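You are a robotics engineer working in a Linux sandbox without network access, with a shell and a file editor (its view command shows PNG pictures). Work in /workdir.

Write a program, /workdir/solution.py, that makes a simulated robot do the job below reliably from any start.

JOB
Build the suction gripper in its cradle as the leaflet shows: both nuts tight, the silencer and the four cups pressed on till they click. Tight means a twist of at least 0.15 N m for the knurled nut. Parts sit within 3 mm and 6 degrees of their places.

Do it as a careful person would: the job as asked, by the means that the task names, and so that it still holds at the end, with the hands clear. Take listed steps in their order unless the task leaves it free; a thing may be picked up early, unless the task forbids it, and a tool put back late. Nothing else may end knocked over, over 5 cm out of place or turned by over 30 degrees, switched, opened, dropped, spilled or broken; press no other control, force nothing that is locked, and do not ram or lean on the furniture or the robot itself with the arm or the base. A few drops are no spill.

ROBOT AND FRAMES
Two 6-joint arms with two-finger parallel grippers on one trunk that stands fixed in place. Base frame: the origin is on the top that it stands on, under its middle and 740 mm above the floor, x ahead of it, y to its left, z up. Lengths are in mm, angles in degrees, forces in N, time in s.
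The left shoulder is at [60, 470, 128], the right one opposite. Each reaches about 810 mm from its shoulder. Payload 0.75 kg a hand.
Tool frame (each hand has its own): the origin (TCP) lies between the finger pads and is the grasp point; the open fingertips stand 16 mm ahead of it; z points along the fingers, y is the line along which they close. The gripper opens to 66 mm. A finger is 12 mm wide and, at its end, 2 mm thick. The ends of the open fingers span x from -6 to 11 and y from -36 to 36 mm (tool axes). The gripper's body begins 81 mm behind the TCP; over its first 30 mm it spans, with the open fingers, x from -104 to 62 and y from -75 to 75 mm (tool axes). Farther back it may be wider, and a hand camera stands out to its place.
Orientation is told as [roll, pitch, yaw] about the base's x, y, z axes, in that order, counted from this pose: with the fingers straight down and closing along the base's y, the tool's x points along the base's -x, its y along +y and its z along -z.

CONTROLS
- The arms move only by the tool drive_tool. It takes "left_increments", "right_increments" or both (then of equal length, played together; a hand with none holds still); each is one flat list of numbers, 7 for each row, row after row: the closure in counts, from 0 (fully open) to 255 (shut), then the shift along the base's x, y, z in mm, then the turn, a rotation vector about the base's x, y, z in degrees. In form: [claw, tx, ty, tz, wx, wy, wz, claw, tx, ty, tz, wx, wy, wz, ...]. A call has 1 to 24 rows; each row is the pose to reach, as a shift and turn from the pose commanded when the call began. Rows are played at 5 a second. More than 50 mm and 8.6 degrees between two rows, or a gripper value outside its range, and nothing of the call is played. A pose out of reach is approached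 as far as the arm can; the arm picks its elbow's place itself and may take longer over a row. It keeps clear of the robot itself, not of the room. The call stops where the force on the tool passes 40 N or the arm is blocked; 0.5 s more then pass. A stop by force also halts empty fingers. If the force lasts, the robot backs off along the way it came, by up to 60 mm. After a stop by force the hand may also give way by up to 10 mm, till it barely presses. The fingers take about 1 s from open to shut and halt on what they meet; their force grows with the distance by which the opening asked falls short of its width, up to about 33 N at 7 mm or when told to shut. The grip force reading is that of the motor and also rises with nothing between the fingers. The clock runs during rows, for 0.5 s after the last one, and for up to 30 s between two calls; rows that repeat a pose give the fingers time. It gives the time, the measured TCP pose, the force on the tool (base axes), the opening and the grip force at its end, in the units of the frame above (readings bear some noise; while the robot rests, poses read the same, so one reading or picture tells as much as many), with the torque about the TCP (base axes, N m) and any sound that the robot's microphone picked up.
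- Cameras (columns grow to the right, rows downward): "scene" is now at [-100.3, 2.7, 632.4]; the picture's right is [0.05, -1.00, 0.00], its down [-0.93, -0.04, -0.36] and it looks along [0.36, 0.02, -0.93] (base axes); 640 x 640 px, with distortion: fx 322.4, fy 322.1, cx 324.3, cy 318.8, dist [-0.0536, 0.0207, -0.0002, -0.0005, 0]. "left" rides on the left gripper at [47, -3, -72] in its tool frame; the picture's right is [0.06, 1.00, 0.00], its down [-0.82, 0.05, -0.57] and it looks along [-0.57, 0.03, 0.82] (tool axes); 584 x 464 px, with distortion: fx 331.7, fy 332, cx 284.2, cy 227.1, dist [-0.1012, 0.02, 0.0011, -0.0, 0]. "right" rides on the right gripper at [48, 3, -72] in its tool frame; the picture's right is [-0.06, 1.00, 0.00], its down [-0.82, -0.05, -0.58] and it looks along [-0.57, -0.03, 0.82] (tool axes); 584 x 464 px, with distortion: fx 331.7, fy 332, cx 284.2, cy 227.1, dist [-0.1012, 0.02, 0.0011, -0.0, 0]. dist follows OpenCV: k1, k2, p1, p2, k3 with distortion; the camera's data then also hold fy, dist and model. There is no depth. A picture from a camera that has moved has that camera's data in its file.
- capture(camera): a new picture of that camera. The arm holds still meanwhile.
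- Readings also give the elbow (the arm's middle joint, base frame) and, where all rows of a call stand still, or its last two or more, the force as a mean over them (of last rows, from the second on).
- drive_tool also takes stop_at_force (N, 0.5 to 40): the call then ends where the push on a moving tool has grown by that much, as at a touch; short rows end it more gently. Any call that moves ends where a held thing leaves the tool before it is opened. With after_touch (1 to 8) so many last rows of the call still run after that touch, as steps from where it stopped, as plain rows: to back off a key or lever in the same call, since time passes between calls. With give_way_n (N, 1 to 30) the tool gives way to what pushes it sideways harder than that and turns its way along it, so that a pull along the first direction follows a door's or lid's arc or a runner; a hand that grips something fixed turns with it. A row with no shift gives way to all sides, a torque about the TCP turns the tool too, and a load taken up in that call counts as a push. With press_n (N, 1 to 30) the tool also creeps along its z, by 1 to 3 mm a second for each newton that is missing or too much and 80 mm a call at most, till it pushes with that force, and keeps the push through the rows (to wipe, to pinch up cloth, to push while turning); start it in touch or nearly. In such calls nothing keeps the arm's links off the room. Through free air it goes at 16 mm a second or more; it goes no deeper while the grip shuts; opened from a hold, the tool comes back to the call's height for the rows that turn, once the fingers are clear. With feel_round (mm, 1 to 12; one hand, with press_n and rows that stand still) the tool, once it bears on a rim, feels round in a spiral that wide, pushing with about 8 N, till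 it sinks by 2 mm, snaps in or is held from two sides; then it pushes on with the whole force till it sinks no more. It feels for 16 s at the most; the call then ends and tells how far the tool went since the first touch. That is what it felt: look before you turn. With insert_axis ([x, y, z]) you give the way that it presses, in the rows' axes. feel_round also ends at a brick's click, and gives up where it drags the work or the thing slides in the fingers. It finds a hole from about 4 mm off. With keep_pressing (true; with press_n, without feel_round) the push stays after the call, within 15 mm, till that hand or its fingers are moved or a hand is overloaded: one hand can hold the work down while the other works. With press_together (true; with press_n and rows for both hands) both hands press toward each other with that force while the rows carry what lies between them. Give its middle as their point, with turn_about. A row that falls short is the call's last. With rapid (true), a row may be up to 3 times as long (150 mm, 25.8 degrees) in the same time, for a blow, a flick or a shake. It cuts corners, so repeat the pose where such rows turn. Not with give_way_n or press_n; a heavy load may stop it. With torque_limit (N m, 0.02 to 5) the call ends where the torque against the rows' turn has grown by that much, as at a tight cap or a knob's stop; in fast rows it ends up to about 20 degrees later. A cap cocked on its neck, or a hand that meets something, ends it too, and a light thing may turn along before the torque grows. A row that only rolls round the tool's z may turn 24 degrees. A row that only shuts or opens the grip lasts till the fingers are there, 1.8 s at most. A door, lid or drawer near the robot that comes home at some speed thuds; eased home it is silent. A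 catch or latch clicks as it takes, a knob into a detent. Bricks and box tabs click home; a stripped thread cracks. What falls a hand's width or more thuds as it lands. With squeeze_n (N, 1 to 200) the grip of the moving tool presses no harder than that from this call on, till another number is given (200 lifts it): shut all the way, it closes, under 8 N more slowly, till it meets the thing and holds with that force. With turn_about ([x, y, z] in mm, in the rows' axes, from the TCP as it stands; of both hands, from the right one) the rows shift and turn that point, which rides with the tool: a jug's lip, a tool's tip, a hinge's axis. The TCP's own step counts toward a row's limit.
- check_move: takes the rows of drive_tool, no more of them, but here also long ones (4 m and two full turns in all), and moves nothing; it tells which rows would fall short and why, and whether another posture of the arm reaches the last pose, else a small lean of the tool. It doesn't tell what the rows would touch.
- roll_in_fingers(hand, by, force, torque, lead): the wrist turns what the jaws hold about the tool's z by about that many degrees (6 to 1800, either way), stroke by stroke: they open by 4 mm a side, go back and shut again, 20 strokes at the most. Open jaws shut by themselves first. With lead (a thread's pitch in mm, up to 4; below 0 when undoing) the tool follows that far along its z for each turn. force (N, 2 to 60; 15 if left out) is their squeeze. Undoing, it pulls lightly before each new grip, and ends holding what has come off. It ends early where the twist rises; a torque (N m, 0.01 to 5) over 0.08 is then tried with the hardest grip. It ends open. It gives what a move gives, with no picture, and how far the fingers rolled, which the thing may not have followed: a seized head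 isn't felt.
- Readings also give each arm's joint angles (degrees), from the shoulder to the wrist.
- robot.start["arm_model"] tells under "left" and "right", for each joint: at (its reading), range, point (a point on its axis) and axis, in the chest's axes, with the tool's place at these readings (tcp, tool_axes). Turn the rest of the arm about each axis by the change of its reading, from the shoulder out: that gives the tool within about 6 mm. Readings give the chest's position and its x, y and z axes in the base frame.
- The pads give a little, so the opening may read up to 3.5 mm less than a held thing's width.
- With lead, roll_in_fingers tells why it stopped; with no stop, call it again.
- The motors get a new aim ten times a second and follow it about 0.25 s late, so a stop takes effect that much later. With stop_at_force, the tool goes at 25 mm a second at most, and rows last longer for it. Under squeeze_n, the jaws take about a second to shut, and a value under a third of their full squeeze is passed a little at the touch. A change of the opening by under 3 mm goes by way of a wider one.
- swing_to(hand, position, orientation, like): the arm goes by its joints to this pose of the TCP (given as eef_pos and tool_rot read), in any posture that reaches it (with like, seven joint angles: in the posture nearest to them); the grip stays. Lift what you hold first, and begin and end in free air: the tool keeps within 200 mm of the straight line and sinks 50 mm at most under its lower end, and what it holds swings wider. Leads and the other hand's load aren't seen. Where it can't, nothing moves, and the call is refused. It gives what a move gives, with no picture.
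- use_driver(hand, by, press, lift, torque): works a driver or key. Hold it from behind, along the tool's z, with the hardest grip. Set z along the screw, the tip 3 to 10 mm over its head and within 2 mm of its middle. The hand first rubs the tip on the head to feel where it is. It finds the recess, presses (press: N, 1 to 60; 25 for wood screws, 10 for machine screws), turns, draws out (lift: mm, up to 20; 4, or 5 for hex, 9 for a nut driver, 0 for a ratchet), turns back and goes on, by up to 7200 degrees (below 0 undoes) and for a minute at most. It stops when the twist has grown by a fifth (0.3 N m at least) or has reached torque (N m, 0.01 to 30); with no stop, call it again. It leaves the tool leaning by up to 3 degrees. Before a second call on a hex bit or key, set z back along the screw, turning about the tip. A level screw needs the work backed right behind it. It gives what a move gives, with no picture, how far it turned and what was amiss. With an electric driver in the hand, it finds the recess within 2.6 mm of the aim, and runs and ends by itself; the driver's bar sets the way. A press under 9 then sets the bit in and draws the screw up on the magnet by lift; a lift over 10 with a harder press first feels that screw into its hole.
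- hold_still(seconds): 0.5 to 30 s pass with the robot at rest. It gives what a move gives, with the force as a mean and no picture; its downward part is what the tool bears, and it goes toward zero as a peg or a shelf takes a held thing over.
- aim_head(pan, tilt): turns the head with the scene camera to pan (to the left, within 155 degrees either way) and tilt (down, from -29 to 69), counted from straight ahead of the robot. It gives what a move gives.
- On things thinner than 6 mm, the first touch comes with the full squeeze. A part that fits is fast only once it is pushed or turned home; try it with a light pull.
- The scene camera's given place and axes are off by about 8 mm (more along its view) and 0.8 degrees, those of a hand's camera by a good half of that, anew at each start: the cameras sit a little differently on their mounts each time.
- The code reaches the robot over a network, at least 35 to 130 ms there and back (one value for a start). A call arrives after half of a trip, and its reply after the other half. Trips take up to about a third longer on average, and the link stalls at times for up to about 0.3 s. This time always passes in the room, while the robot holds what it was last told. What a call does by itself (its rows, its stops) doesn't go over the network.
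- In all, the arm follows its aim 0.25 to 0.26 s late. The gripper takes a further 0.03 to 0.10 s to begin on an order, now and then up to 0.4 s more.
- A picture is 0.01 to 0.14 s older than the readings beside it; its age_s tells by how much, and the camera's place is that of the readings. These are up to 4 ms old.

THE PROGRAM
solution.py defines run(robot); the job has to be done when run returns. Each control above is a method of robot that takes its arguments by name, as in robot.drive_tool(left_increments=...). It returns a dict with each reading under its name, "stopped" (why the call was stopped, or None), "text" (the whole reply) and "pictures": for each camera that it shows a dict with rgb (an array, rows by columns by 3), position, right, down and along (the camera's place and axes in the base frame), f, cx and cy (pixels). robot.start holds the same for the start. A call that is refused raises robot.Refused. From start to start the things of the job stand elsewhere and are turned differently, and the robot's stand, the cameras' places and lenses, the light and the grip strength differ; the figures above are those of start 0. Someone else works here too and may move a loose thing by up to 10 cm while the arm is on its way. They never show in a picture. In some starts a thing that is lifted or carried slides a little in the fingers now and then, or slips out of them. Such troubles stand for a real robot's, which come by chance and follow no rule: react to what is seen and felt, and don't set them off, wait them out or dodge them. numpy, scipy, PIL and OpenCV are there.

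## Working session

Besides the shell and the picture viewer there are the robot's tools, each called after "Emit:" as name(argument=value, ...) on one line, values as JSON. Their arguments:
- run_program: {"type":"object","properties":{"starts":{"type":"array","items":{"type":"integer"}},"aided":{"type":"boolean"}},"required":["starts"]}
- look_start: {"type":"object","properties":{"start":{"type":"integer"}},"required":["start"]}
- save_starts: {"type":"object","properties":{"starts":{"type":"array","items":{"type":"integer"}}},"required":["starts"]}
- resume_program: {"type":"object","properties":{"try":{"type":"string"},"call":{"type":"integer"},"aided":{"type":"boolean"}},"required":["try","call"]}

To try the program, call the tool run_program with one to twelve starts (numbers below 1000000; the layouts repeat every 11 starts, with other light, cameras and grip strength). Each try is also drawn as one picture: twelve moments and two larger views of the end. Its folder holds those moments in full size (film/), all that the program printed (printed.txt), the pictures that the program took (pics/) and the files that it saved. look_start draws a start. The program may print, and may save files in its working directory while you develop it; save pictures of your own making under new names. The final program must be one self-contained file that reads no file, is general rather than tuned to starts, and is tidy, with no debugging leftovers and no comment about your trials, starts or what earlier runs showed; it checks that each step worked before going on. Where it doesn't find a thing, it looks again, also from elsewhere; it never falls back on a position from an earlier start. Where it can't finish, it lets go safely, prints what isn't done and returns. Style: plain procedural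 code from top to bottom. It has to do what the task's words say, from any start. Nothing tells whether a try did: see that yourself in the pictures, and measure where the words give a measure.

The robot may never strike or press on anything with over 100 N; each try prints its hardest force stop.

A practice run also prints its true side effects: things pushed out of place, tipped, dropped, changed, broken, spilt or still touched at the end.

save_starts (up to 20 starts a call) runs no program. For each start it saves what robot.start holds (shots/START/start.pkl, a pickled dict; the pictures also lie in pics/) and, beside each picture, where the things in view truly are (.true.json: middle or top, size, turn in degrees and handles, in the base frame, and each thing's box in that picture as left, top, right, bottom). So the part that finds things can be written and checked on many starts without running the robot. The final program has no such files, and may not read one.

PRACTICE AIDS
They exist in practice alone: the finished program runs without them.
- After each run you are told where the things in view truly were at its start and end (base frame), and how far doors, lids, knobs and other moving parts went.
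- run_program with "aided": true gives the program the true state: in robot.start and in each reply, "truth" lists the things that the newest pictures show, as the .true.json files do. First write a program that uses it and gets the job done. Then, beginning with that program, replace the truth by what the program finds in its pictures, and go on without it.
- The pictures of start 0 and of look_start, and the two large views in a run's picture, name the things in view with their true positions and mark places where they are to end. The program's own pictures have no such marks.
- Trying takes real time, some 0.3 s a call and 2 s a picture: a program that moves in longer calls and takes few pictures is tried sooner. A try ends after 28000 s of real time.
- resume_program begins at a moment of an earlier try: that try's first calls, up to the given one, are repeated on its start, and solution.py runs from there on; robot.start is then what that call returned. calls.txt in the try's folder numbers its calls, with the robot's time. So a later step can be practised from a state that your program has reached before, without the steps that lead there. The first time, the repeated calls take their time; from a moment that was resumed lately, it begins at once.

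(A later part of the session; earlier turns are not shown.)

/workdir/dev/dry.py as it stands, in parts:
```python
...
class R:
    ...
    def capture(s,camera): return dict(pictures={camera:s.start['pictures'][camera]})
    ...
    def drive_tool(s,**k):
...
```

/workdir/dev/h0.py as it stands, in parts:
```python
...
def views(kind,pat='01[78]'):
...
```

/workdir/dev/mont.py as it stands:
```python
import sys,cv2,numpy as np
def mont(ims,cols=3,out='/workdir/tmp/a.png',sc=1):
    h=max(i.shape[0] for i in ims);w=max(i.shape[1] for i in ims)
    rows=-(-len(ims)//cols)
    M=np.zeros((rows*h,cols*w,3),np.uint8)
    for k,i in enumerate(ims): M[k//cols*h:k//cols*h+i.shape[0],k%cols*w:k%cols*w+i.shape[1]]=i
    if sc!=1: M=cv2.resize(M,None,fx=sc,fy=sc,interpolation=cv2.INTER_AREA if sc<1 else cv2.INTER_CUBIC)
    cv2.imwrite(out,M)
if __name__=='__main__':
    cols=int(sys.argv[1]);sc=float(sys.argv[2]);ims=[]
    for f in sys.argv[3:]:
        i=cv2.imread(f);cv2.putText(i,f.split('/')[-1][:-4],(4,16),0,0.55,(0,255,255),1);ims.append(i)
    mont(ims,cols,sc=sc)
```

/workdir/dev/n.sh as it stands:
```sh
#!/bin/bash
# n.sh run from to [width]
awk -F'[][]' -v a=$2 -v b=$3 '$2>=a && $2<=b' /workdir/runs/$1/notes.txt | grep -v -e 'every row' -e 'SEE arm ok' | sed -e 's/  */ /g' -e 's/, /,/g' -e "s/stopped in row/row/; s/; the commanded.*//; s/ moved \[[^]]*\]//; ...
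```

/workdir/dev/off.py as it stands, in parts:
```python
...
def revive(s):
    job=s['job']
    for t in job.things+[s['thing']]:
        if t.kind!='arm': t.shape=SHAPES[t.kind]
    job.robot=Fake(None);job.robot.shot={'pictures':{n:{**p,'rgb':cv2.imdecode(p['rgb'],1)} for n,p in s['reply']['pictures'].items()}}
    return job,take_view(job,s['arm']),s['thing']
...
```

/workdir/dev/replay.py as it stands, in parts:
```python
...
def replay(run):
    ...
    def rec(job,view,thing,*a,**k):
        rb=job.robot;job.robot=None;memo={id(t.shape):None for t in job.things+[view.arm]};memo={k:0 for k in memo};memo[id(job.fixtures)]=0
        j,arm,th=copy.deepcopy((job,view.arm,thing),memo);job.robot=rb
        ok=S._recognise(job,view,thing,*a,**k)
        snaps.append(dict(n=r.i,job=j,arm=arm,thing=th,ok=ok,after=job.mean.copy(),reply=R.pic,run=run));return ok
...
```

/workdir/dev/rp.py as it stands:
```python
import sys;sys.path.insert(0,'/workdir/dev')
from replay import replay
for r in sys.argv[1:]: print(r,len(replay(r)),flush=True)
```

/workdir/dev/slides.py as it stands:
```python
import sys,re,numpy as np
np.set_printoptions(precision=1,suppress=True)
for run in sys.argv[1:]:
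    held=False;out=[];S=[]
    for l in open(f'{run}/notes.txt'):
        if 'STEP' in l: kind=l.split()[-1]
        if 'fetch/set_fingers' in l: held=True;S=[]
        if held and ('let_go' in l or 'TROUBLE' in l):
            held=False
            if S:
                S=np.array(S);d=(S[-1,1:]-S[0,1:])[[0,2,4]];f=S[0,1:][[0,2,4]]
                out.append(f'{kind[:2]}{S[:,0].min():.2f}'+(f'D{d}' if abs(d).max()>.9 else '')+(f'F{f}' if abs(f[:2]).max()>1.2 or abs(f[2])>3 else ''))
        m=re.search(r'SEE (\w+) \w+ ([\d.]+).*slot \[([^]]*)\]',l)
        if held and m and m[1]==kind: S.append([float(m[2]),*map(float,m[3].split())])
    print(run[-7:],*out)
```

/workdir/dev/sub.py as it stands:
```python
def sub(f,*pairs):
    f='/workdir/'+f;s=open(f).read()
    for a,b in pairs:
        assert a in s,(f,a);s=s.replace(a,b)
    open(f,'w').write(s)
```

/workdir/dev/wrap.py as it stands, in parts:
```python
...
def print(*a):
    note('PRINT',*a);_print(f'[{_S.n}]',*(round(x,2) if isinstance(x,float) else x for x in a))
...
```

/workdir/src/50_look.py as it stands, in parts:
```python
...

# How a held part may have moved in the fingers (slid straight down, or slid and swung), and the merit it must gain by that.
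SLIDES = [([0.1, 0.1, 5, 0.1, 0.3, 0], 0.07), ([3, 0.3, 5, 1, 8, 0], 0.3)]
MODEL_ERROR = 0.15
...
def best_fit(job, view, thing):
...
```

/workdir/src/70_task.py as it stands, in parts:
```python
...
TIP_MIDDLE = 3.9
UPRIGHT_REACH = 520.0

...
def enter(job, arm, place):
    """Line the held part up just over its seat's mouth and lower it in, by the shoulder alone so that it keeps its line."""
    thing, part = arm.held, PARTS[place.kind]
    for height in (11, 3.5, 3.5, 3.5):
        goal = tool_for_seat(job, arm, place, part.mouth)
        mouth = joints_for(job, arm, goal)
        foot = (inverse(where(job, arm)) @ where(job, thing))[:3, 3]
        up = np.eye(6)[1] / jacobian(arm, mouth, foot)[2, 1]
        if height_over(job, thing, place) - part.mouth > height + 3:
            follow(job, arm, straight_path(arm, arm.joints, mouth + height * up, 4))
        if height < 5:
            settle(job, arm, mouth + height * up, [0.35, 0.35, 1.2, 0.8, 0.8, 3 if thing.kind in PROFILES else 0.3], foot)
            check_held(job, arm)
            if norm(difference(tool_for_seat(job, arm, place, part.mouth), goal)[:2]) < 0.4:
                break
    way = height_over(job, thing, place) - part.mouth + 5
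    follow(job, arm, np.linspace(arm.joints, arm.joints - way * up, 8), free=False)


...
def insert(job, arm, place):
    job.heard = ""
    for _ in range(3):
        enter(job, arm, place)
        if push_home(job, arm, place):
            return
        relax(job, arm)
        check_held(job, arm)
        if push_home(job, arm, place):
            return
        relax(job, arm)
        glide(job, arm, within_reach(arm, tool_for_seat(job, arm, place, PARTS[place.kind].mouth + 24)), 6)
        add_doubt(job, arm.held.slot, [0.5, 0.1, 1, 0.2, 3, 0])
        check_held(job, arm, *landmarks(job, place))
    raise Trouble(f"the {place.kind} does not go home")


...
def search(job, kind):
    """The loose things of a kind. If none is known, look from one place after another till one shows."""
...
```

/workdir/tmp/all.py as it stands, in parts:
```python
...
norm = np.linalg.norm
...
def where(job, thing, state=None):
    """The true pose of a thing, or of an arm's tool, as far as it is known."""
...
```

```bash
cd /workdir && dev/n.sh 023_start34 536 625 175 | grep -v -e settle/ -e relax/ | sed 's#persist/do_step/##' | head -70
```

```text
[536] insert/enter/drive r [133.5,51.6,102.6] [1.6,-23.9,80.0] F [1.3,3.4,1.1] T 0.0 w 14.7 32.9 
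[550] SETTLE 14 [-0.54 -0.8 -1.35 -0.27 -0.14 -0.56]
[551] SEE silencer ok 0.49 at [136.5 49.14 68.78] yaw 82.1 tilt 1.5 slot [-0.17 0.21 -3.06 0.6 -0.73 0. ] ERR [ 0.59 -5.23 2.78] t1 y-89 0.8s
[552] insert/enter/drive r [133.8,52.7,101.9] [1.8,-23.7,80.5] F [-0.5,-4.4,7.1] T -0.02 w 14.5 33.3 
[553] insert/push_home/glide/drive r [133.4,54.0,101.4] [1.5,-24.1,80.8] F [-0.1,2.6,11.5] T -0.01 w 14.5 33.1 
[554] insert/push_home/drive r [133.7,55.0,101.3] [1.4,-24.6,80.9] F [0.5,4.0,16.2] T -0.02 w 14.5 33.1 
[555] insert/push_home/drive r [133.7,55.9,101.0] [1.4,-25.0,80.9] F [0.4,4.3,16.7] T -0.01 w 14.5 33.3 
[556] insert/push_home/drive r [134.0,57.0,100.8] [1.4,-25.4,80.9] F [-0.6,2.8,17.4] T 0.01 w 14.5 32.9 
[557] insert/push_home/drive r [134.4,58.3,100.1] [1.4,-26.0,80.9] F [0.4,2.4,19.3] T 0.01 w 14.5 33.2 
[558] insert/push_home/drive r [134.2,59.2,99.4] [1.4,-26.3,81.0] F [-0.5,0.4,23.7] T 0.02 w 14.5 33.2 
[558] PRINT PUSH silencer False 6.98 
[560] SEE silencer ok 0.30 at [137.38 57.52 66.45] yaw 82.6 tilt 3.7 slot [-0.16 0.22 -3.07 0.58 -0.73 0. ] ERR [ 0.27 -3.44 1.42] t11 y-87 0.8s
[561] insert/push_home/glide/drive r [133.7,56.0,99.7] [1.5,-24.2,81.0] F [0.6,4.5,9.0] T 0.03 w 14.5 33.0 
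[562] insert/push_home/drive r [133.6,55.5,99.7] [1.5,-24.4,81.0] F [1.1,6.1,15.2] T -0.01 w 14.5 32.8 
[563] insert/push_home/drive r [133.7,55.9,99.6] [1.5,-24.7,81.0] F [0.7,4.1,16.6] T 0.0 w 14.5 33.0 
[564] insert/push_home/drive r [133.8,56.8,99.2] [1.4,-25.2,81.0] F [1.0,4.2,17.5] T -0.01 w 14.5 32.7 
[565] insert/push_home/drive r [134.1,58.0,98.3] [1.4,-25.7,81.0] F [0.6,4.0,20.3] T -0.04 w 14.5 32.5 
[566] insert/push_home/drive r [134.2,58.8,97.7] [1.4,-26.2,81.0] F [-0.1,1.8,22.2] T -0.02 w 14.5 32.7 
[566] PRINT PUSH silencer False 5.23 
[568] insert/glide/drive r [132.8,47.3,114.5] [1.4,-21.1,81.5] F [-0.4,-2.6,-3.6] T -0.01 w 14.5 33.2 
[569] SEE silencer ok 0.30 at [135.99 44.24 81.86] yaw 82.8 tilt 1.0 slot [ 0.35 0.34 -2.33 0.43 -1.1 0. ] ERR [ 1. -1.51 1.86] t25 y-86 1.1s
[569] SEE plate ok 0.82 at [135.45 47.17 52.36] yaw 89.5 tilt 0.3 slot [-0.29 0.32 0.27 0.19 0.1 0.07] ERR [ 0.46 -1.84 0.36] t0 y-90 0.1s
[570] insert/enter/drive r [132.7,50.4,111.2] [1.6,-23.5,81.4] F [0.7,6.5,1.2] T 0.04 w 14.5 33.2 
[571] insert/enter/drive r [133.0,48.9,103.1] [1.5,-22.5,81.4] F [-0.8,-1.3,-0.3] T 0.0 w 14.5 32.7 
[574] SETTLE 3 [-0.22 -0.15 -0.33 -0.3 -0.11 0.27]
[575] SEE silencer MISS 0.21 at [136.02 47.93 70.87] yaw 82.6 tilt 0.9 slot [ 0.35 0.34 -2.33 0.43 -1.1 0. ] ERR [ 1.05 -1.3 1.87] t23 y-86 0.8s
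[576] insert/enter/drive r [133.1,50.6,102.7] [1.8,-23.0,81.2] F [-0.9,-1.0,2.9] T 0.0 w 14.5 33.2 
[577] insert/push_home/glide/drive r [133.5,53.2,101.5] [1.8,-24.2,81.2] F [-0.4,-1.3,3.6] T -0.04 w 14.5 32.9 
[578] insert/push_home/drive r [133.4,53.3,101.4] [1.8,-24.2,81.2] F [0.1,3.3,8.5] T 0.02 w 14.5 33.0 
[579] insert/push_home/drive r [133.7,54.6,96.2] [1.8,-24.3,81.2] F [1.3,5.9,5.8] T -0.02 w 14.5 32.7 
[580] insert/push_home/drive r [133.6,54.6,94.5] [1.8,-24.4,81.2] F [-0.2,3.7,10.3] T 0.04 w 14.5 33.6 
[581] insert/push_home/drive r [133.7,54.7,94.4] [1.8,-24.7,81.2] F [-0.3,0.4,16.6] T 0.04 w 14.5 32.8 
[582] insert/push_home/drive r [133.7,54.7,94.4] [1.8,-24.9,81.2] F [-0.1,-3.1,19.1] T 0.03 w 14.5 32.8 
[583] insert/push_home/drive r [133.8,55.6,94.3] [1.7,-25.4,81.2] F [-1.0,-3.8,23.2] T 0.05 w 14.5 33.2 
[583] PRINT PUSH silencer False 2.65 
[585] SEE silencer MISS 0.21 at [136.66 54.49 61.97] yaw 82.9 tilt 3.4 slot [ 0.35 0.34 -2.33 0.43 -1.1 0. ] ERR [ 0.64 -1.4 1.94] t21 y-86 0.8s
[586] insert/push_home/glide/drive r [133.7,54.2,95.5] [1.7,-23.8,81.3] F [1.2,10.8,-1.0] T 0.02 w 14.5 32.8 
[587] insert/push_home/drive r [133.7,54.3,94.7] [1.6,-23.9,81.4] F [1.4,11.9,1.4] T 0.01 w 14.5 32.7 
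[588] insert/push_home/drive r [133.7,54.3,94.4] [1.6,-24.1,81.4] F [1.7,8.8,8.4] T 0.06 w 14.5 32.9 
[589] insert/push_home/drive r [133.7,54.3,94.3] [1.7,-24.4,81.5] F [0.9,5.1,12.0] T 0.04 w 14.5 32.9 
[590] insert/push_home/drive r [133.7,54.2,94.2] [1.7,-24.9,81.5] F [-0.1,3.1,14.9] T 0.03 w 14.5 33.3 
[591] insert/push_home/drive r [133.7,54.3,94.2] [1.7,-25.0,81.5] F [-0.6,-2.2,19.0] T 0.02 w 14.5 32.3 
[592] insert/push_home/drive r [134.0,55.1,94.1] [1.7,-25.6,81.4] F [-1.3,-3.7,22.4] T 0.03 w 14.5 33.4 
[592] PRINT PUSH silencer False 2.48 
[594] insert/glide/drive r [134.2,48.4,124.0] [1.4,-22.4,81.9] F [-0.5,-2.5,-2.2] T 0.02 w 14.5 32.7 
[595] SEE silencer MISS 0.27 at [137.45 46.02 91.45] yaw 83.2 tilt 0.3 slot [ 0.35 0.34 -2.33 0.43 -1.1 0. ] ERR [ 0.42 -2.06 1.45] t23 y-85 1.1s
[595] SEE plate ok 0.93 at [135.46 47.16 52.37] yaw 89.5 tilt 0.3 slot [-0.29 0.32 0.27 0.22 0.11 0.07] ERR [ 0.47 -1.85 0.37] t0 y-90 0.1s
[596] insert/enter/drive r [133.6,49.7,111.4] [1.5,-23.2,81.8] F [-0.7,-5.7,-2.1] T 0.02 w 14.5 33.0 
[597] insert/enter/drive r [133.3,50.3,103.1] [1.6,-22.9,81.7] F [0.6,1.3,-0.9] T 0.01 w 14.5 33.0 
[599] SETTLE 2 [-0.03 -0.26 -0.19 -0.3 -0.11 0.05]
[600] SEE silencer MISS 0.22 at [135.83 48.04 70.72] yaw 83.2 tilt 0.9 slot [ 0.35 0.34 -2.33 0.43 -1.1 0. ] ERR [ 0.86 -2.2 1.72] t22 y-85 1.0s
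[601] insert/enter/drive r [132.0,50.4,102.6] [1.7,-23.0,82.1] F [0.5,4.6,4.8] T 0.04 w 14.5 32.5 
[602] insert/push_home/glide/drive r [132.7,53.2,101.4] [1.7,-23.9,82.2] F [0.4,-0.8,3.3] T -0.02 w 14.5 33.4 
[603] insert/push_home/drive r [132.7,53.2,101.4] [1.7,-23.9,82.2] F [0.4,3.3,7.7] T 0.0 w 14.5 32.7 
[604] insert/push_home/drive r [133.4,54.5,99.1] [1.6,-24.3,82.2] F [1.4,5.6,6.6] T 0.02 w 14.5 32.9 
[605] insert/push_home/drive r [133.6,54.5,94.4] [1.6,-24.2,82.1] F [1.4,8.1,9.9] T 0.01 w 14.5 33.1 
[606] insert/push_home/drive r [133.6,54.5,94.4] [1.6,-24.5,82.1] F [0.8,3.8,14.2] T 0.04 w 14.5 33.4 
[607] insert/push_home/drive r [133.7,54.4,94.3] [1.5,-24.9,82.2] F [1.1,-0.2,17.8] T 0.02 w 14.5 33.1 
[608] insert/push_home/drive r [133.7,54.6,94.3] [1.5,-25.1,82.2] F [-0.6,-6.4,21.9] T 0.0 w 14.5 32.8 
[608] PRINT PUSH silencer False 2.69 
[610] SEE silencer ok 0.30 at [136.26 52.86 61.51] yaw 83.9 tilt 2.5 slot [ 0.15 0.37 -3. 0.35 -0.64 0. ] ERR [ 0.17 -1.78 1.5 ] t20 y-85 1.1s
[611] insert/push_home/glide/drive r [133.5,53.7,95.5] [1.6,-24.1,82.8] F [2.5,12.4,-1.5] T 0.0 w 14.5 33.2 
[612] insert/push_home/drive r [133.6,53.9,94.7] [1.6,-24.2,82.8] F [2.4,10.6,2.7] T 0.01 w 14.5 33.8 
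[613] insert/push_home/drive r [133.7,53.9,94.4] [1.6,-24.6,82.8] F [1.6,9.0,8.0] T 0.03 w 14.5 33.2 
[614] insert/push_home/drive r [133.7,54.0,94.3] [1.6,-24.7,82.8] F [0.7,3.9,11.0] T 0.05 w 14.5 32.6 
[615] insert/push_home/drive r [133.7,54.0,94.3] [1.6,-25.0,82.8] F [-0.2,0.1,15.2] T 0.02 w 14.5 32.9 
[616] insert/push_home/drive r [133.7,53.8,94.2] [1.5,-25.4,82.8] F [-0.5,-3.7,18.7] T 0.03 w 14.5 33.6 
[617] insert/push_home/drive r [133.9,54.5,94.1] [1.5,-25.7,82.8] F [-0.8,-3.6,22.3] T 0.0 w 14.5 32.6 
[617] PRINT PUSH silencer False 1.83 
[619] insert/glide/drive r [132.0,48.1,124.1] [1.6,-22.7,83.5] F [-0.5,-2.0,-2.2] T 0.0 w 14.5 33.1 
```

```bash
cd /workdir && sed -i "s#'fetch/set_fingers'#'grasp/set_fingers'#; s#'TROUBLE' in l#'Setback' in l#" dev/slides.py; python3 dev/slides.py runs/023_start* | sed 's/  */ /g'; dev/n.sh 023_start34 515 550 175 | grep -v -e relax/ | sed 's#persist/do_step/##' | grep -v "settle/" ; grep -E "EXAMINE|SEE sil" runs/023_start34/notes.txt | awk -F'[][]' '$2>620' | sed -e 's/  */ /g' -e 's/ moved \[[^]]*\]//' -e 's/slot \[[^]]*\]//' | cut -c1-150 | head -8; cd runs/023_start34/ov; python3 ../../../dev/mont.py 5 1 $(ls 05[2-7]*_silencer.jpg | head -10)
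```

```text
start25 bo0.95 st0.76D[ 0.2 -0.5 0.9] st0.71D[ 0.3 -0.4 1. ] st0.72 st0.69 pl0.75 nu0.39 nu0.60 si0.57 cu0.81 cu0.71 cu0.87 cu0.70
start26 bo0.88 st0.57 st0.63 st0.63 st0.65 pl0.76 nu0.67 nu0.59 si0.56 cu0.89 cu0.83 cu0.88 cu0.93
start32 bo0.91 st0.51 st0.63 st0.60 st0.58 pl0.68 nu0.63 nu0.51 si0.38F[ 0.8 0.2 -3.4] cu0.73 cu0.67 cu0.84 cu0.74
start33 bo0.95 st0.66 st0.67 st0.69 st0.75 pl0.73 nu0.69 nu0.58 si0.70 cu0.77 cu0.60 cu0.86 cu0.74
start34 bo0.96 st0.66D[ 0.2 -0.5 1.2] st0.72D[ 0.3 -0.6 1.3] st0.73 st0.73 pl0.74 nu0.62 nu0.60 si0.21D[ 0.6 -2.9 -0.4] si0.32D[ 0.2 -0. 1.1] cu0.80 cu0.71 cu0.85 cu0.68
start35 bo0.97 st0.80 st0.76 st0.70 st0.66 pl0.72 nu0.68 nu0.63 si0.76 cu0.82 cu0.70 cu0.88D[-0.1 1.8 0.1] cu0.76
start38 bo0.94 st0.52 st0.58 st0.58 st0.62 pl0.70 nu0.66 nu0.53 si0.52F[ 0.8 -0. 4. ] cu0.77 cu0.72 cu0.83 cu0.69
start39 bo0.93D[ 0. -6. 0.4] st0.73 st0.75D[ 0.3 -1.7 0.4] st0.72D[ 0. -1.5 0.1] st0.77 pl0.71 nu0.69 nu0.62 si0.70 cu0.82 cu0.81 cu0.89 cu0.74
_start4 bo0.96
start40 bo0.96 st0.50 st0.63 st0.72 st0.71 pl0.71 nu0.60 nu0.54 si0.57 cu0.78 cu0.69 cu0.88 cu0.73
start42 bo0.93 st0.73 st0.75 st0.73 st0.70 pl0.71 nu0.71 nu0.64 si0.71 cu0.80 cu0.80 cu0.87 cu0.76
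_start8 bo0.97 st0.68 st0.64 st0.67 st0.70 pl0.73 nu0.67 nu0.57 si0.60 cu0.78 cu0.71 cu0.88 cu0.71
[517] fetch/travel/glide/drive r [71.2,-230.2,140.7] [2.1,-24.0,84.4] F [0.4,3.3,0.4] T -0.03 w 65.7 0.0 
[518] fetch/travel/glide/drive r [71.9,-233.7,120.2] [1.6,-22.9,85.0] F [0.2,-2.0,0.0] T 0.02 w 65.7 0.1 
[519] SEE silencer ok 0.71 at [ 72.07 -205.92 0.01] yaw 0.0 tilt 0.0 slot [ 0.07 -5.92 0.01 -0.01 0. 0. ] ERR [-1.92 -0.92 0.01] t0 y-87 0.3s
[522] fetch/glide/drive r [69.6,-204.6,58.3] [1.5,-22.7,85.4] F [0.7,3.2,0.1] T 0.01 w 29.7 0.0 
[523] SEE silencer ok 0.54 at [ 72.01 -206.36 0.02] yaw 0.0 tilt 0.0 slot [ 0.01 -6.36 0.02 -0.02 0.03 0. ] ERR [-1.98 -1.35 0.02] t0 y-87 0.1s
[524] fetch/grasp/glide/drive r [71.3,-203.3,29.1] [1.6,-23.2,85.0] F [-0.9,3.0,1.4] T 0.07 w 29.7 0.0 
[524] SETTLE 0 [-0.5 -0.23 -0.15 -0.11 -0.12 0.03]
[525] SEE silencer ok 0.68 at [ 72.09 -206.57 0.03] yaw 0.0 tilt 0.0 slot [ 0.09 -6.57 0.03 -0.02 0.05 0. ] ERR [-1.9 -1.56 0.03] t0 y-87 0.1s
[526] fetch/grasp/set_fingers/drive r [71.3,-203.2,29.2] [1.6,-23.2,85.0] F [-0.6,-1.7,0.1] T 0.0 w 15.8 33.0 
[527] fetch/grasp/glide/drive r [71.0,-203.0,42.8] [1.7,-23.2,84.9] F [0.3,3.8,0.3] T -0.03 w 14.7 33.6 
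[528] fetch/grasp/glide/drive r [70.9,-204.2,78.1] [1.9,-23.1,85.4] F [0.4,2.1,-3.6] T 0.0 w 14.7 33.1 
[529] SEE silencer ok 0.29 at [ 72.84 -207.55 48.3 ] yaw 87.5 tilt 0.4 slot [-0.43 0.34 -0.09 0.29 -0.23 0. ] ERR [-2.06 -4.6 5.3 ] t2 y-84 1.1s
[531] carry/travel/glide/drive r [69.3,-205.8,138.7] [2.0,-23.0,85.8] F [0.8,-2.9,-1.1] T 0.03 w 14.7 33.5 
[532] carry/travel/glide/drive r [131.1,50.9,133.2] [2.0,-22.3,80.3] F [1.1,6.4,1.8] T 0.03 w 14.7 33.1 
[533] carry/travel/glide/drive r [132.7,49.7,121.3] [1.6,-23.1,80.1] F [-0.2,-1.2,-1.3] T 0.0 w 14.7 32.7 
[534] SEE silencer ok 0.30 at [135.42 46.83 90.57] yaw 81.6 tilt 0.1 slot [-0.58 0.38 -0.01 0.33 -0.19 0. ] ERR [ 0.4 -5.19 5.57] t2 y-89 1.0s
[534] SEE plate ok 0.83 at [135.43 47.18 52.36] yaw 89.5 tilt 0.2 slot [-0.29 0.33 0.27 0.16 0.1 0.07] ERR [ 0.44 -2.83 0.36] t0 y-90 0.1s
[535] insert/enter/drive r [132.8,50.5,109.0] [1.8,-24.2,79.9] F [-0.2,-3.5,-2.0] T -0.03 w 14.7 32.7 
[536] insert/enter/drive r [133.5,51.6,102.6] [1.6,-23.9,80.0] F [1.3,3.4,1.1] T 0.0 w 14.7 32.9 
[550] SETTLE 14 [-0.54 -0.8 -1.35 -0.27 -0.14 -0.56]
[627] SEE silencer ok 0.32 at [ 418.21 -521.86 47.7 ] yaw 36.9 tilt 6.1  ERR [-5.5 -3.92 -3.38] t21 y-131 0.9s
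[639] EXAMINE 0 [1.57 1.52 0.8 0.61 0.58 0.56 0.53 0.52 0.57 0.46 0.47 0.39 0.47 0.48 0.46 0.54 0.51 0.56 0.55 0.66 0.64]
[640] SEE silencer ok 0.82 at [ 412.5 -521.6 0. ] yaw 0.0 tilt 0.0  ERR [-6.5 -2.6 0. ] t0 y-132 0.1s
[645] SEE silencer ok 0.79 at [ 412.9 -522.47 -0.02] yaw 0.0 tilt 0.0  ERR [-6.1 -3.47 -0.02] t0 y-132 0.2s
[649] SEE silencer ok 0.51 at [ 413.29 -522.16 -0.04] yaw -0.0 tilt 0.0  ERR [-5.7 -3.17 -0.04] t0 y-132 0.1s
[652] SEE silencer ok 0.58 at [ 414.52 -522.62 -0.08] yaw -0.1 tilt 0.0  ERR [-4.49 -3.63 -0.08] t0 y-132 0.1s
[656] SEE silencer ok 0.32 at [ 415.08 -520.41 48.65] yaw -8.2 tilt 1.9  ERR [-4.34 -4.15 -0.36] t0 y-132 0.9s
[662] SEE silencer ok 0.59 at [134.54 48.06 92.19] yaw 81.7 tilt 0.9  ERR [ 0.75 -1.81 4.18] t2 y-42 0.8s
```

View /workdir/tmp/a.png

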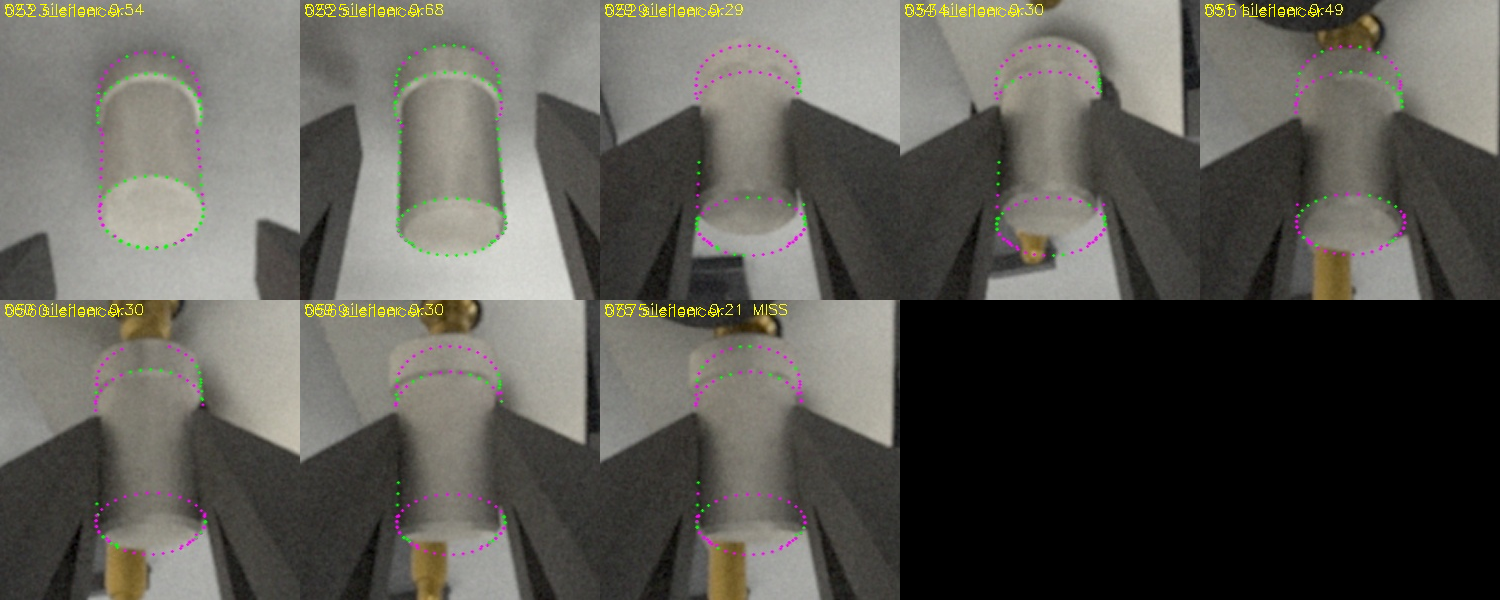

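```bash
cd /workdir && cat > dev/true_slides.py <<'P'
import sys,pickle,numpy as np,glob
from scipy.spatial.transform import Rotation as R
np.set_printoptions(precision=1,suppress=True)
F=np.diag([-1.,1,-1])
for d in sys.argv[1:]:
    try: s,L=pickle.load(open(d+'/log.pkl','rb'))
    except Exception: continue
    last=s;prev=None;fmax=0;out=[]
    for i,(n,k,o) in enumerate(L):
        if not isinstance(o,dict): continue
        if 'left_eef_pos' in o and n!='capture': last=o
        if n=='capture' and k['camera']!='scene' and 'truth' in o:
            h=k['camera'];p=np.array(last[h+'_eef_pos']);M=R.from_euler('xyz',last[h+'_tool_rot'],degrees=True).as_matrix()@F
            T=[t for t in o['truth'] if 'holder' not in t['name'] and 'rest' not in t['name']]
            if not T: continue
            t=min(T,key=lambda t:np.linalg.norm(t['centre']-p));c=M.T@(t['centre']-p)
            held=last[h+'_grasp_force']>10
            if held and prev and prev[0]==t['name'] and np.linalg.norm(prev[1])<35 and (c-prev[1])[2]>1.8: out.append(f"{i}:{t['name'].split()[-1]} {c-prev[1]} g{(M.T@[0,0,-1])[0]:.2f}")
            prev=(t['name'],c)
    if out: print(d[5:],*out)
P
python3 dev/true_slides.py runs/01[3-8]_* runs/02[0-3]_* | sed 's/  */ /g'
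```

```text
017_start11 37:body [-2.5 -1.9 2.6] g0.02
017_start12 119:stem [-0.9 1.3 2.7] g0.39
017_start13 110:stem [1.6 1.4 6.4] g0.35
017_start14 36:body [ 1.4 -3. 3.5] g0.00
017_start15 40:body [-0.2 -3.3 6.5] g-0.01 522:silencer [-0.1 0. 3.1] g0.01
017_start17 103:stem [ 1.4 -0.4 3.1] g0.38
017_start20 218:plate [-3.3 -0.4 3. ] g0.02
018_start23 258:nut [6.4 0.2 2.3] g0.39 454:silencer [0.1 2.4 7.7] g0.40
018_start24 120:stem [-7.3 3.2 2.6] g0.36
018_start25 36:body [ 1.4 -2.4 3.9] g-0.01 263:plate [-1.7 -3.3 2.5] g-0.00
018_start26 707:cup [1.4 0.9 2.3] g-0.03 877:cup [-1.2 3.1 2.3] g-0.29
018_start30 274:nut [0.4 2.4 1.8] g0.37
018_start32 35:body [-4.1 2.8 5.1] g-0.05
020_start4 73:stem [0.3 1.1 2.6] g-0.01
022_start4 343:silencer [ 1.8 -6.2 2.4] g-0.62
022_start8 107:stem [-0.3 2.8 1.9] g0.77 175:cup [ 0.3 14.6 3.7] g-0.61
023_start25 40:body [ 1.1 -2.9 2.8] g-0.00 265:plate [-2.1 -4.1 3.4] g-0.01
023_start26 300:nut [-0.9 -0.5 1.9] g0.06
023_start33 142:stem [-0.7 1. 2.5] g-0.02
023_start34 528:silencer [-0.4 -1.4 6.6] g0.39 661:silencer [ 2.8 -5.5 3.4] g0.37
023_start35 104:stem [-6.9 8.3 4.4] g0.40 579:cup [-4.3 6.8 1.9] g0.32 740:cup [ 6.5 -8.8 2.1] g-0.30
023_start39 37:body [0.3 1.3 5.9] g-0.02 134:stem [1.1 0.3 1.8] g0.42
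```

```bash
cd /workdir && cat > dev/true_slides.py <<'P'
# true shift of the held part in its own frame (slot minus error), from the notes
import sys,re,numpy as np
np.set_printoptions(precision=1,suppress=True)
def nums(s): return np.array(list(map(float,s.split())))
for run in sys.argv[1:]:
    held=False;out=[];prev=None
    for l in open(f'{run}/notes.txt'):
        if 'STEP' in l: kind=l.split()[-1];held=False;prev=None
        m=re.search(r'(fetch|grasp)/set_fingers\S* \w \[.*?\] \[(.*?)\]',l)
        if m: held=True;lean=-eval(m[2])[1]
        if held and ('let_go' in l or 'Setback' in l or 'push_home' in l): held=False;kind=''
        m=re.search(r'^\[(\d+)\] SEE (\w+) \w+ ([\d.]+).* yaw (\S+) .*slot \[([^]]*)\] ERR \[([^]]*)\] t(\d+)',l)
        if m and m[2]==globals().get('kind'):
            e=nums(m[6]);s=nums(m[5])[:3]*held
            if held and prev is not None:
                a=np.radians(float(m[4]));M=np.array([[np.cos(a),np.sin(a),0],[-np.sin(a),np.cos(a),0],[0,0,1]])
                d=s-prev[1]-M@(e-prev[0])
                if d[2]<-1.8: out.append(f'{m[1]}:{kind}{d} lean{lean:.0f} t{m[7]}')
            prev=(e,s)
    if out: print(run[5:],*out)
P
python3 dev/true_slides.py runs/01[5-8]_* runs/023_* 2>&1 | sed 's/  */ /g'
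```

```text
Traceback (most recent call last):
 File "/workdir/dev/true_slides.py", line 7, in <module>
 for l in open(f'{run}/notes.txt'):
 ~~~~^^^^^^^^^^^^^^^^^^^^
FileNotFoundError: [Errno 2] No such file or directory: 'runs/016_start0/notes.txt'
```

```bash
cd /workdir && python3 dev/true_slides.py runs/01[78]_* runs/023_* 2>&1 | sed 's/  */ /g'
```

```text
017_start13 111:stem[ 0.8 -0. -7.3] lean20 t2
017_start15 41:body[-2.1 1.6 -8.2] lean2 t1 523:silencer[ 1.1 0.2 -2.7] lean1 t0
017_start17 104:stem[-0.1 -0.3 -3.4] lean22 t1
017_start19 91:stem[-0.7 -1.8 -2.9] lean22 t1 138:stem[ 0.2 -1.2 -2. ] lean21 t0
018_start26 130:stem[-1.1 -2.5 -1.8] lean2 t1 137:stem[ 2.1 -1. -2.4] lean2 t19 708:cup[ 0.9 -0.1 -2.6] lean-0 t1
018_start30 84:stem[ 1.2 -2.5 -2.2] lean24 t0 117:stem[ 0.2 -2.8 -2.4] lean24 t0 542:cup[-0.7 -1.2 -2. ] lean26 t1
018_start32 36:body[-0.3 1.2 -5.6] lean-2 t1 152:stem[ 5.8 2. -2. ] lean0 t20
023_start26 98:stem[-0.9 -2.2 -1.9] lean1 t1 301:nut[ 1.9 0.1 -1.8] lean1 t3
023_start33 143:stem[ 0.1 0.1 -2.6] lean-1 t0
023_start34 529:silencer[ 2.6 0.3 -5.4] lean23 t2 662:silencer[-2.9 4.6 -4.5] lean23 t2
023_start39 38:body[-0.1 -2.3 -5.7] lean-1 t1 135:stem[-0.3 0.3 -1.9] lean23 t2 163:stem[-0.7 -0.7 -2. ] lean1 t0
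023_start8 86:stem[-0.3 -2.1 -3.9] lean23 t1 126:stem[ 0.2 -1.1 -2.3] lean24 t0
```

```bash
cd /workdir && (python3 dev/rp.py 023_start34 023_start32 023_start38 023_start25 023_start26 023_start8 > tmp/rp1.txt 2>&1 & python3 dev/rp.py 023_start33 023_start35 023_start39 023_start40 023_start42 > tmp/rp2.txt 2>&1; wait); cat tmp/rp1.txt tmp/rp2.txt; for f in dev/h2.py dev/h3.py; do echo "# $f"; cat $f; done; ls tmp/snap_* | wc -l
```

```text
replay ended 3 of 849 AttributeError("'NoneType' object has no attribute 'Refused'")
023_start34 0
replay ended 3 of 691 AttributeError("'NoneType' object has no attribute 'Refused'")
023_start32 0
replay ended 4 of 721 AttributeError("'NoneType' object has no attribute 'Refused'")
023_start38 0
replay ended 3 of 722 AttributeError("'NoneType' object has no attribute 'Refused'")
023_start25 0
replay ended 3 of 747 AttributeError("'NoneType' object has no attribute 'Refused'")
023_start26 0
replay ended 5 of 691 AttributeError("'NoneType' object has no attribute 'Refused'")
023_start8 0
replay ended 3 of 660 AttributeError("'NoneType' object has no attribute 'Refused'")
023_start33 0
replay ended 3 of 765 AttributeError("'NoneType' object has no attribute 'Refused'")
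023_start35 0
replay ended 3 of 691 AttributeError("'NoneType' object has no attribute 'Refused'")
023_start39 0
replay ended 3 of 699 AttributeError("'NoneType' object has no attribute 'Refused'")
023_start40 0
replay ended 3 of 739 AttributeError("'NoneType' object has no attribute 'Refused'")
023_start42 0
# dev/h2.py
exec(open('/workdir/dev/h0.py').read())
kind=sys.argv[1];ims=[]
for run in runs(sys.argv[2]):
    S=[s for s in replay(run) if s['thing'].kind==kind and s['arm'].held is s['thing']]
    for s in [S[i] for i in eval(sys.argv[3]) if i<len(S)]:
        job,view,th=revive(s);im=overlay(job,view,[th],s['after'],size=80,gam=.6);cv2.putText(im,f"{run[-2:]}:{s['n']}",(3,14),0,.5,(0,255,255),1);ims.append(im)
mont(ims[:24],6)
# dev/h3.py
exec(open('/workdir/dev/h0.py').read())
V=views('silencer');prof=PROFILES['silencer']
def mk(e): SHAPES['silencer']=make_shape(turned_solids(0,0,prof),e,prof,EITHER)
shares(V)
O=lambda i,c=EITHER:ring(0,0,prof[i][1],prof[i][0],c,True)
I=lambda i,c=EITHER:ring(0,0,prof[i][1],prof[i][0],c)
mk([O(i) for i in range(5)]);shares(V)
mk([O(0),I(1),ring(0,0,29,7.9,EITHER)]);shares(V)
mk([O(0),I(1),I(3),O(4)]);shares(V)
mk([I(1),I(3),O(4)]);shares(V)
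for k in 'stem nut cup plate body'.split():
    print(k);V=views(k);V=[s for s in V if s['group'] not in('held','lean') or abs(s['after'][s['thing'].slot[4]])<3];shares(V)
    if k=='stem': show(sorted(V,key=lambda s:s['new'][2])[:24])
34
```

```bash
cd /workdir && rm tmp/snap_023*; sed -i "s/memo\[id(job.fixtures)\]=0/memo.update({id(getattr(job,n)):0 for n in('fixtures','clear_spots') if hasattr(job,n)})/" dev/replay.py; export OMP_NUM_THREADS=1 OPENBLAS_NUM_THREADS=1; time (python3 dev/rp.py 023_start34 023_start32 023_start38 023_start25 023_start26 023_start8 > tmp/rp1.txt 2>&1 & python3 dev/rp.py 023_start33 023_start35 023_start39 023_start40 023_start42 > tmp/rp2.txt 2>&1; wait); cat tmp/rp1.txt tmp/rp2.txt | tr '\n' ' '; python3 dev/h2.py silencer 023 "[0,2]"
```

```text
023_start34 236 023_start32 213 023_start38 219 023_start25 213 023_start26 213 023_start8 213 023_start33 213 023_start35 213 023_start39 213 023_start40 213 023_start42 221 
real	6m13.202s
user	11m3.317s
sys	0m2.869s
```

View /workdir/tmp/a.png

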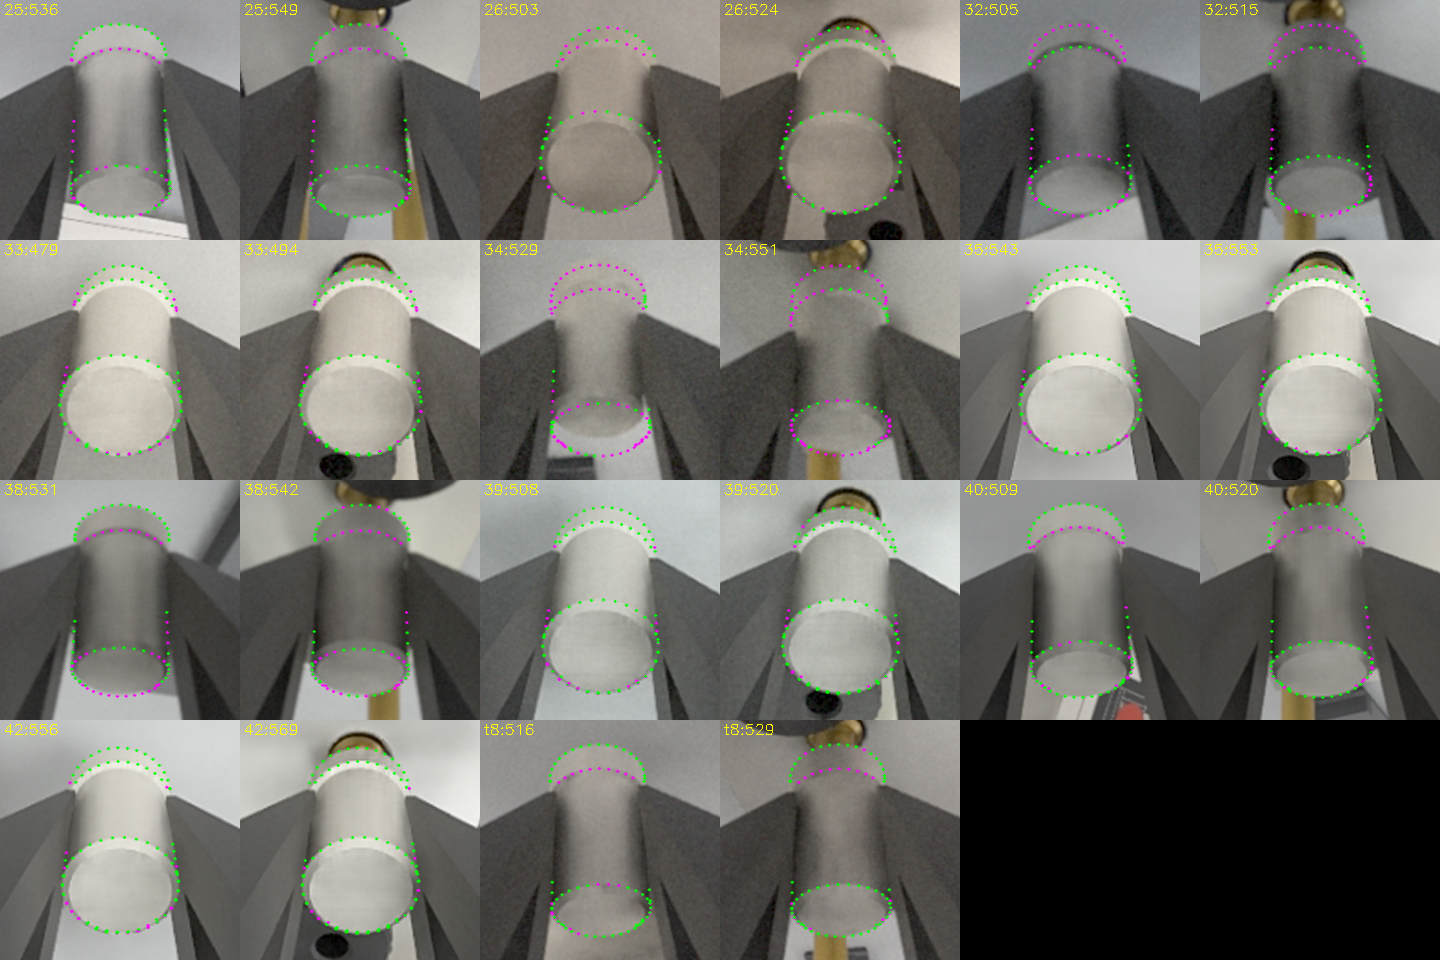

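```bash
cd /workdir && cat > dev/h5.py <<'P'
exec(open('/workdir/dev/h0.py').read())
rng=np.random.default_rng(0)
def rec(job,view,thing,hyp):
    best=best_fit(job,view,thing);known=job.cov;d=thing.pivot[2,:3];ix=np.ix_(thing.slot,thing.slot)
    V=np.diag(np.square([.1,.1,5,.1,.3,0]));T=np.diag(np.square([.1,.1,.1,.1,.3,0]));T[:3,:3]+=25*np.outer(d,d)
    out=[]
    for C in (V,T,.8*V+.3*T):
        job.cov=known.copy();job.cov[ix]+=C;out.append(best_fit(job,view,thing))
    job.cov=known
    pick=lambda f:f if f.merit>best.merit+.07 else best
    return pick(out[0]),pick(out[1] if out[1].merit>out[0].merit+.03 else out[0]),pick(out[2])
for kind in sys.argv[1:]:
    V=[s for s in views(kind,'023') if s['group']=='lean' and s['run']!='023_start34']
    V=[V[i] for i in rng.permutation(len(V))[:16]];E={}
    for s in V:
        job,view,th=revive(s);base=s['after'].copy();ref=where(job,th,base)
        for name,d in (('vert',np.array([0,0,-1.])),('tool',th.pivot[2,:3])):
            for a in (3,6.5):
                job.mean=base.copy();job.mean[th.slot[:3]]-=a*d
                E.setdefault((name,a),[]).append([norm((where(job,th,getattr(f,'mean',job.mean))-ref)[:2,3]) for f in rec(job,view,th,0)])
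    for k,v in E.items(): print(kind,k,'med',np.median(v,0),'max',np.max(v,0),flush=True)
P
export OMP_NUM_THREADS=1 OPENBLAS_NUM_THREADS=1; time (python3 dev/h5.py stem cup > tmp/1.txt 2>&1 & python3 dev/h5.py nut silencer > tmp/2.txt 2>&1; wait); cat tmp/1.txt tmp/2.txt
```

```text
stem ('vert', 3) med [0.03 0.03 0.13] max [0.13 0.13 0.4 ]
stem ('vert', 6.5) med [0.04 0.04 0.13] max [0.14 0.14 0.41]
stem ('tool', 3) med [0.63 0.39 0.11] max [0.91 0.91 0.51]
stem ('tool', 6.5) med [1.58 0.07 0.26] max [2.14 1.02 0.68]
cup ('vert', 3) med [0.08 0.08 0.18] max [0.16 0.16 0.42]
cup ('vert', 6.5) med [0.07 0.07 0.24] max [0.15 0.15 0.5 ]
cup ('tool', 3) med [0.64 0.64 0.11] max [0.9  0.9  1.05]
cup ('tool', 6.5) med [1.56 0.15 0.2 ] max [1.93 1.92 0.44]
nut ('vert', 3) med [0.03 0.03 0.16] max [0.33 0.33 1.53]
nut ('vert', 6.5) med [0.03 0.03 0.23] max [0.35 0.35 0.77]
nut ('tool', 3) med [0.8  0.8  0.11] max [2.01 2.01 2.01]
nut ('tool', 6.5) med [1.79 0.04 0.34] max [2.44 2.44 2.64]
silencer ('vert', 3) med [0.07 0.07 0.15] max [0.45 0.45 2.06]
silencer ('vert', 6.5) med [0.08 0.08 0.16] max [0.45 0.45 2.  ]
silencer ('tool', 3) med [0.77 0.16 0.23] max [1.56 1.49 2.26]
silencer ('tool', 6.5) med [2.   0.11 0.33] max [2.44 2.44 2.45]
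real	3m0.234s
user	5m36.508s
sys	0m1.518s
```

```bash
cd /workdir && cat > dev/h5.py <<'P'
exec(open('/workdir/dev/h0.py').read())
rng=np.random.default_rng(0)
def rec(job,view,thing,hyp):
    best=best_fit(job,view,thing);known=job.cov;d=thing.pivot[2,:3];ix=np.ix_(thing.slot,thing.slot)
    out=[]
    for x in (.1,.6,1.):
        job.cov=known.copy();job.cov[ix]+=np.diag(np.square([x,.1,5,.1,.3,0]));out.append(best_fit(job,view,thing))
    job.cov=known
    return [f if f.merit>best.merit+.07 else best for f in out]
for kg in sys.argv[1:]:
    kind,g=kg.split(':')
    V=[s for s in views(kind,'023') if s['group']==g and s['run']!='023_start34']
    V=[V[i] for i in rng.permutation(len(V))[:16]];E={}
    for s in V:
        job,view,th=revive(s);base=s['after'].copy();ref=where(job,th,base)
        for name,d in (('vert',np.array([0,0,-1.])),('tool',th.pivot[2,:3] if g=='lean' else np.array([.2,0,-1]))):
            for a in (3,6.5):
                job.mean=base.copy();job.mean[th.slot[:3]]-=a*d
                E.setdefault(name,[]).append([norm((where(job,th,getattr(f,'mean',job.mean))-ref)[:2,3]) for f in rec(job,view,th,0)])
    print(kg,*[f'{k} {np.mean(v,0)} max {np.max(v,0)}' for k,v in E.items()],flush=True)
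P
export OMP_NUM_THREADS=1 OPENBLAS_NUM_THREADS=1; time (python3 dev/h5.py stem:lean cup:lean stem:held > tmp/1.txt 2>&1 & python3 dev/h5.py nut:lean nut:held silencer:held cup:held > tmp/2.txt 2>&1; wait); cat tmp/1.txt tmp/2.txt
```

```text
stem:lean vert [0.05 0.1  0.14] max [0.14 0.39 0.47] tool [1.02 0.44 0.24] max [2.14 1.01 0.74]
cup:lean vert [0.08 0.13 0.16] max [0.16 0.29 0.4 ] tool [1.03 0.44 0.21] max [1.93 1.05 1.05]
stem:held vert [0.05 0.11 0.14] max [0.22 0.37 0.48] tool [0.65 0.33 0.25] max [1.04 0.92 0.86]
nut:lean vert [0.07 0.12 0.19] max [0.35 0.74 1.59] tool [1.27 0.71 0.42] max [2.44 2.49 2.75]
nut:held vert [0.04 0.07 0.08] max [0.24 0.26 0.29] tool [0.69 0.28 0.19] max [1.11 0.92 0.92]
silencer:held vert [0.08 0.13 0.14] max [0.81 0.81 0.81] tool [0.7  0.41 0.33] max [1.02 1.01 1.01]
cup:held vert [0.05 0.08 0.08] max [0.15 0.18 0.2 ] tool [0.63 0.3  0.23] max [1.   0.89 0.89]
real	5m30.240s
user	9m39.020s
sys	0m1.990s
```

```bash
cd /workdir && PYTHONPATH=dev python3 - <<'P'
from sub import sub
sub('src/50_look.py',("(slid straight down, or slid and swung)","(slid down, or slid and swung)"),("([0.1, 0.1, 5, 0.1, 0.3, 0], 0.07)","([1, 0.1, 5, 0.1, 0.3, 0], 0.07)"))
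sub('src/70_task.py',("UPRIGHT_REACH = 520.0","UPRIGHT_REACH = 540.0"),
("part.mouth), goal)[:2]) < 0.4:","part.mouth), goal)[:3] * [1, 1, 0.3]) < 0.4:"),
("[0.5, 0.1, 1, 0.2, 3, 0]","[1.5, 0.1, 1.5, 0.2, 7, 0]"))
P
sed -n 40,52p runs/023_start4/calls.txt | cut -c1-110
cat > tmp/x.py <<'P'
def run(robot):
    def go(z,n):
        r=robot.drive_tool(left_increments=[v for i in range(n) for v in (255,0,0,z*min(1,(i+1)/3),0,0,0)]);print(r['time_s'],r['left_eef_pos'],r['left_width'],r['stopped'],r.get('heard'))
        p=robot.capture(camera='scene');print([(t['centre'],t['tilt'],t['yaw']) for t in p['truth'] if 'body' in t['name']])
        return r['stopped']
    for z in (31,-31,31,-31):
        if go(z,6): break
P
dev/mk.sh tmp/x.py && echo OK
```

```text
40 68.3 s drive_tool
41 71.3 s drive_tool
42 74.3 s drive_tool
43 79.3 s drive_tool
44 80.3 s aim_head
45 80.4 s capture
46 85.8 s aim_head
47 85.8 s capture
48 91.8 s aim_head
49 91.9 s capture
50 101.0 s drive_tool
51 101.1 s capture
52 110.0 s drive_tool
OK
```

Emit:
resume_program(try="023_start4", call=37, aided=true)

```text
start 4: the program ran to its end; ended at 66 s after 2 calls; force stops 0; side effects: none; picture: runs/024_start4/film.png
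truly, at the start (base frame, mm): gripper body middle [12.0, 159.0, 27.0], turned -64.0 degrees; retaining plate middle [189.0, 214.0, 19.0], turned -94.0 degrees; cup stem middle [31.0, -178.0, 30.0], turned -84.0 degrees; cup stem middle [36.0, -222.0, 30.0], turned -84.0 degrees; cup stem middle [41.0, -267.0, 30.0], turned -84.0 degrees; cup stem middle [45.0, -312.0, 30.0], turned -84.0 degrees; suction cup middle [127.0, -219.0, 20.0], turned -91.0 degrees; suction cup middle [127.0, -267.0, 20.0], turned -91.0 degrees; suction cup middle [126.0, -315.0, 20.0], turned -91.0 degrees; suction cup middle [125.0, -363.0, 20.0], turned -91.0 degrees; knurled nut middle [207.0, -212.0, 10.0], turned -88.0 degrees; knurled nut middle [310.0, -284.0, 10.0], turned -61.0 degrees; exhaust silencer middle [240.0, -340.0, 15.0], turned -63.0 degrees; price list book middle [500.0, -470.0, 8.0], turned -96.0 degrees; black antistatic tote middle [500.0, 380.0, 28.0], turned -92.0 degrees; cup holder middle [126.0, -291.0, 7.0], turned -91.0 degrees
truly, at the end (base frame, mm): gripper body middle [84.0, 201.0, 25.0], turned -59.0 degrees; retaining plate middle [189.0, 214.0, 19.0], turned -94.0 degrees; cup stem middle [31.0, -178.0, 30.0], turned -84.0 degrees; cup stem middle [36.0, -222.0, 30.0], turned -84.0 degrees; cup stem middle [41.0, -267.0, 30.0], turned -84.0 degrees; cup stem middle [45.0, -312.0, 30.0], turned -84.0 degrees; suction cup middle [127.0, -219.0, 20.0], turned -91.0 degrees; suction cup middle [127.0, -267.0, 20.0], turned -91.0 degrees; suction cup middle [126.0, -315.0, 20.0], turned -91.0 degrees; suction cup middle [125.0, -363.0, 20.0], turned -91.0 degrees; knurled nut middle [207.0, -212.0, 10.0], turned -88.0 degrees; knurled nut middle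 [310.0, -284.0, 10.0], turned -61.0 degrees; exhaust silencer middle [240.0, -340.0, 15.0], turned -63.0 degrees; plate rest middle [189.0, 214.0, 8.0], turned -4.0 degrees; price list book middle [500.0, -470.0, 8.0], turned -96.0 degrees; cup holder middle [126.0, -291.0, 7.0], turned -91.0 degrees
[1] 65.6 [6.9, 147.2, 121.6] 0.0 stopped in row 6 (left hand): the held thing left the tool; the commanded pose is now the measured one None
[2] [([84.0, 201.0, 25.0], 149, -59.0)]
calls 2 robot s 65.6 real s 3
```

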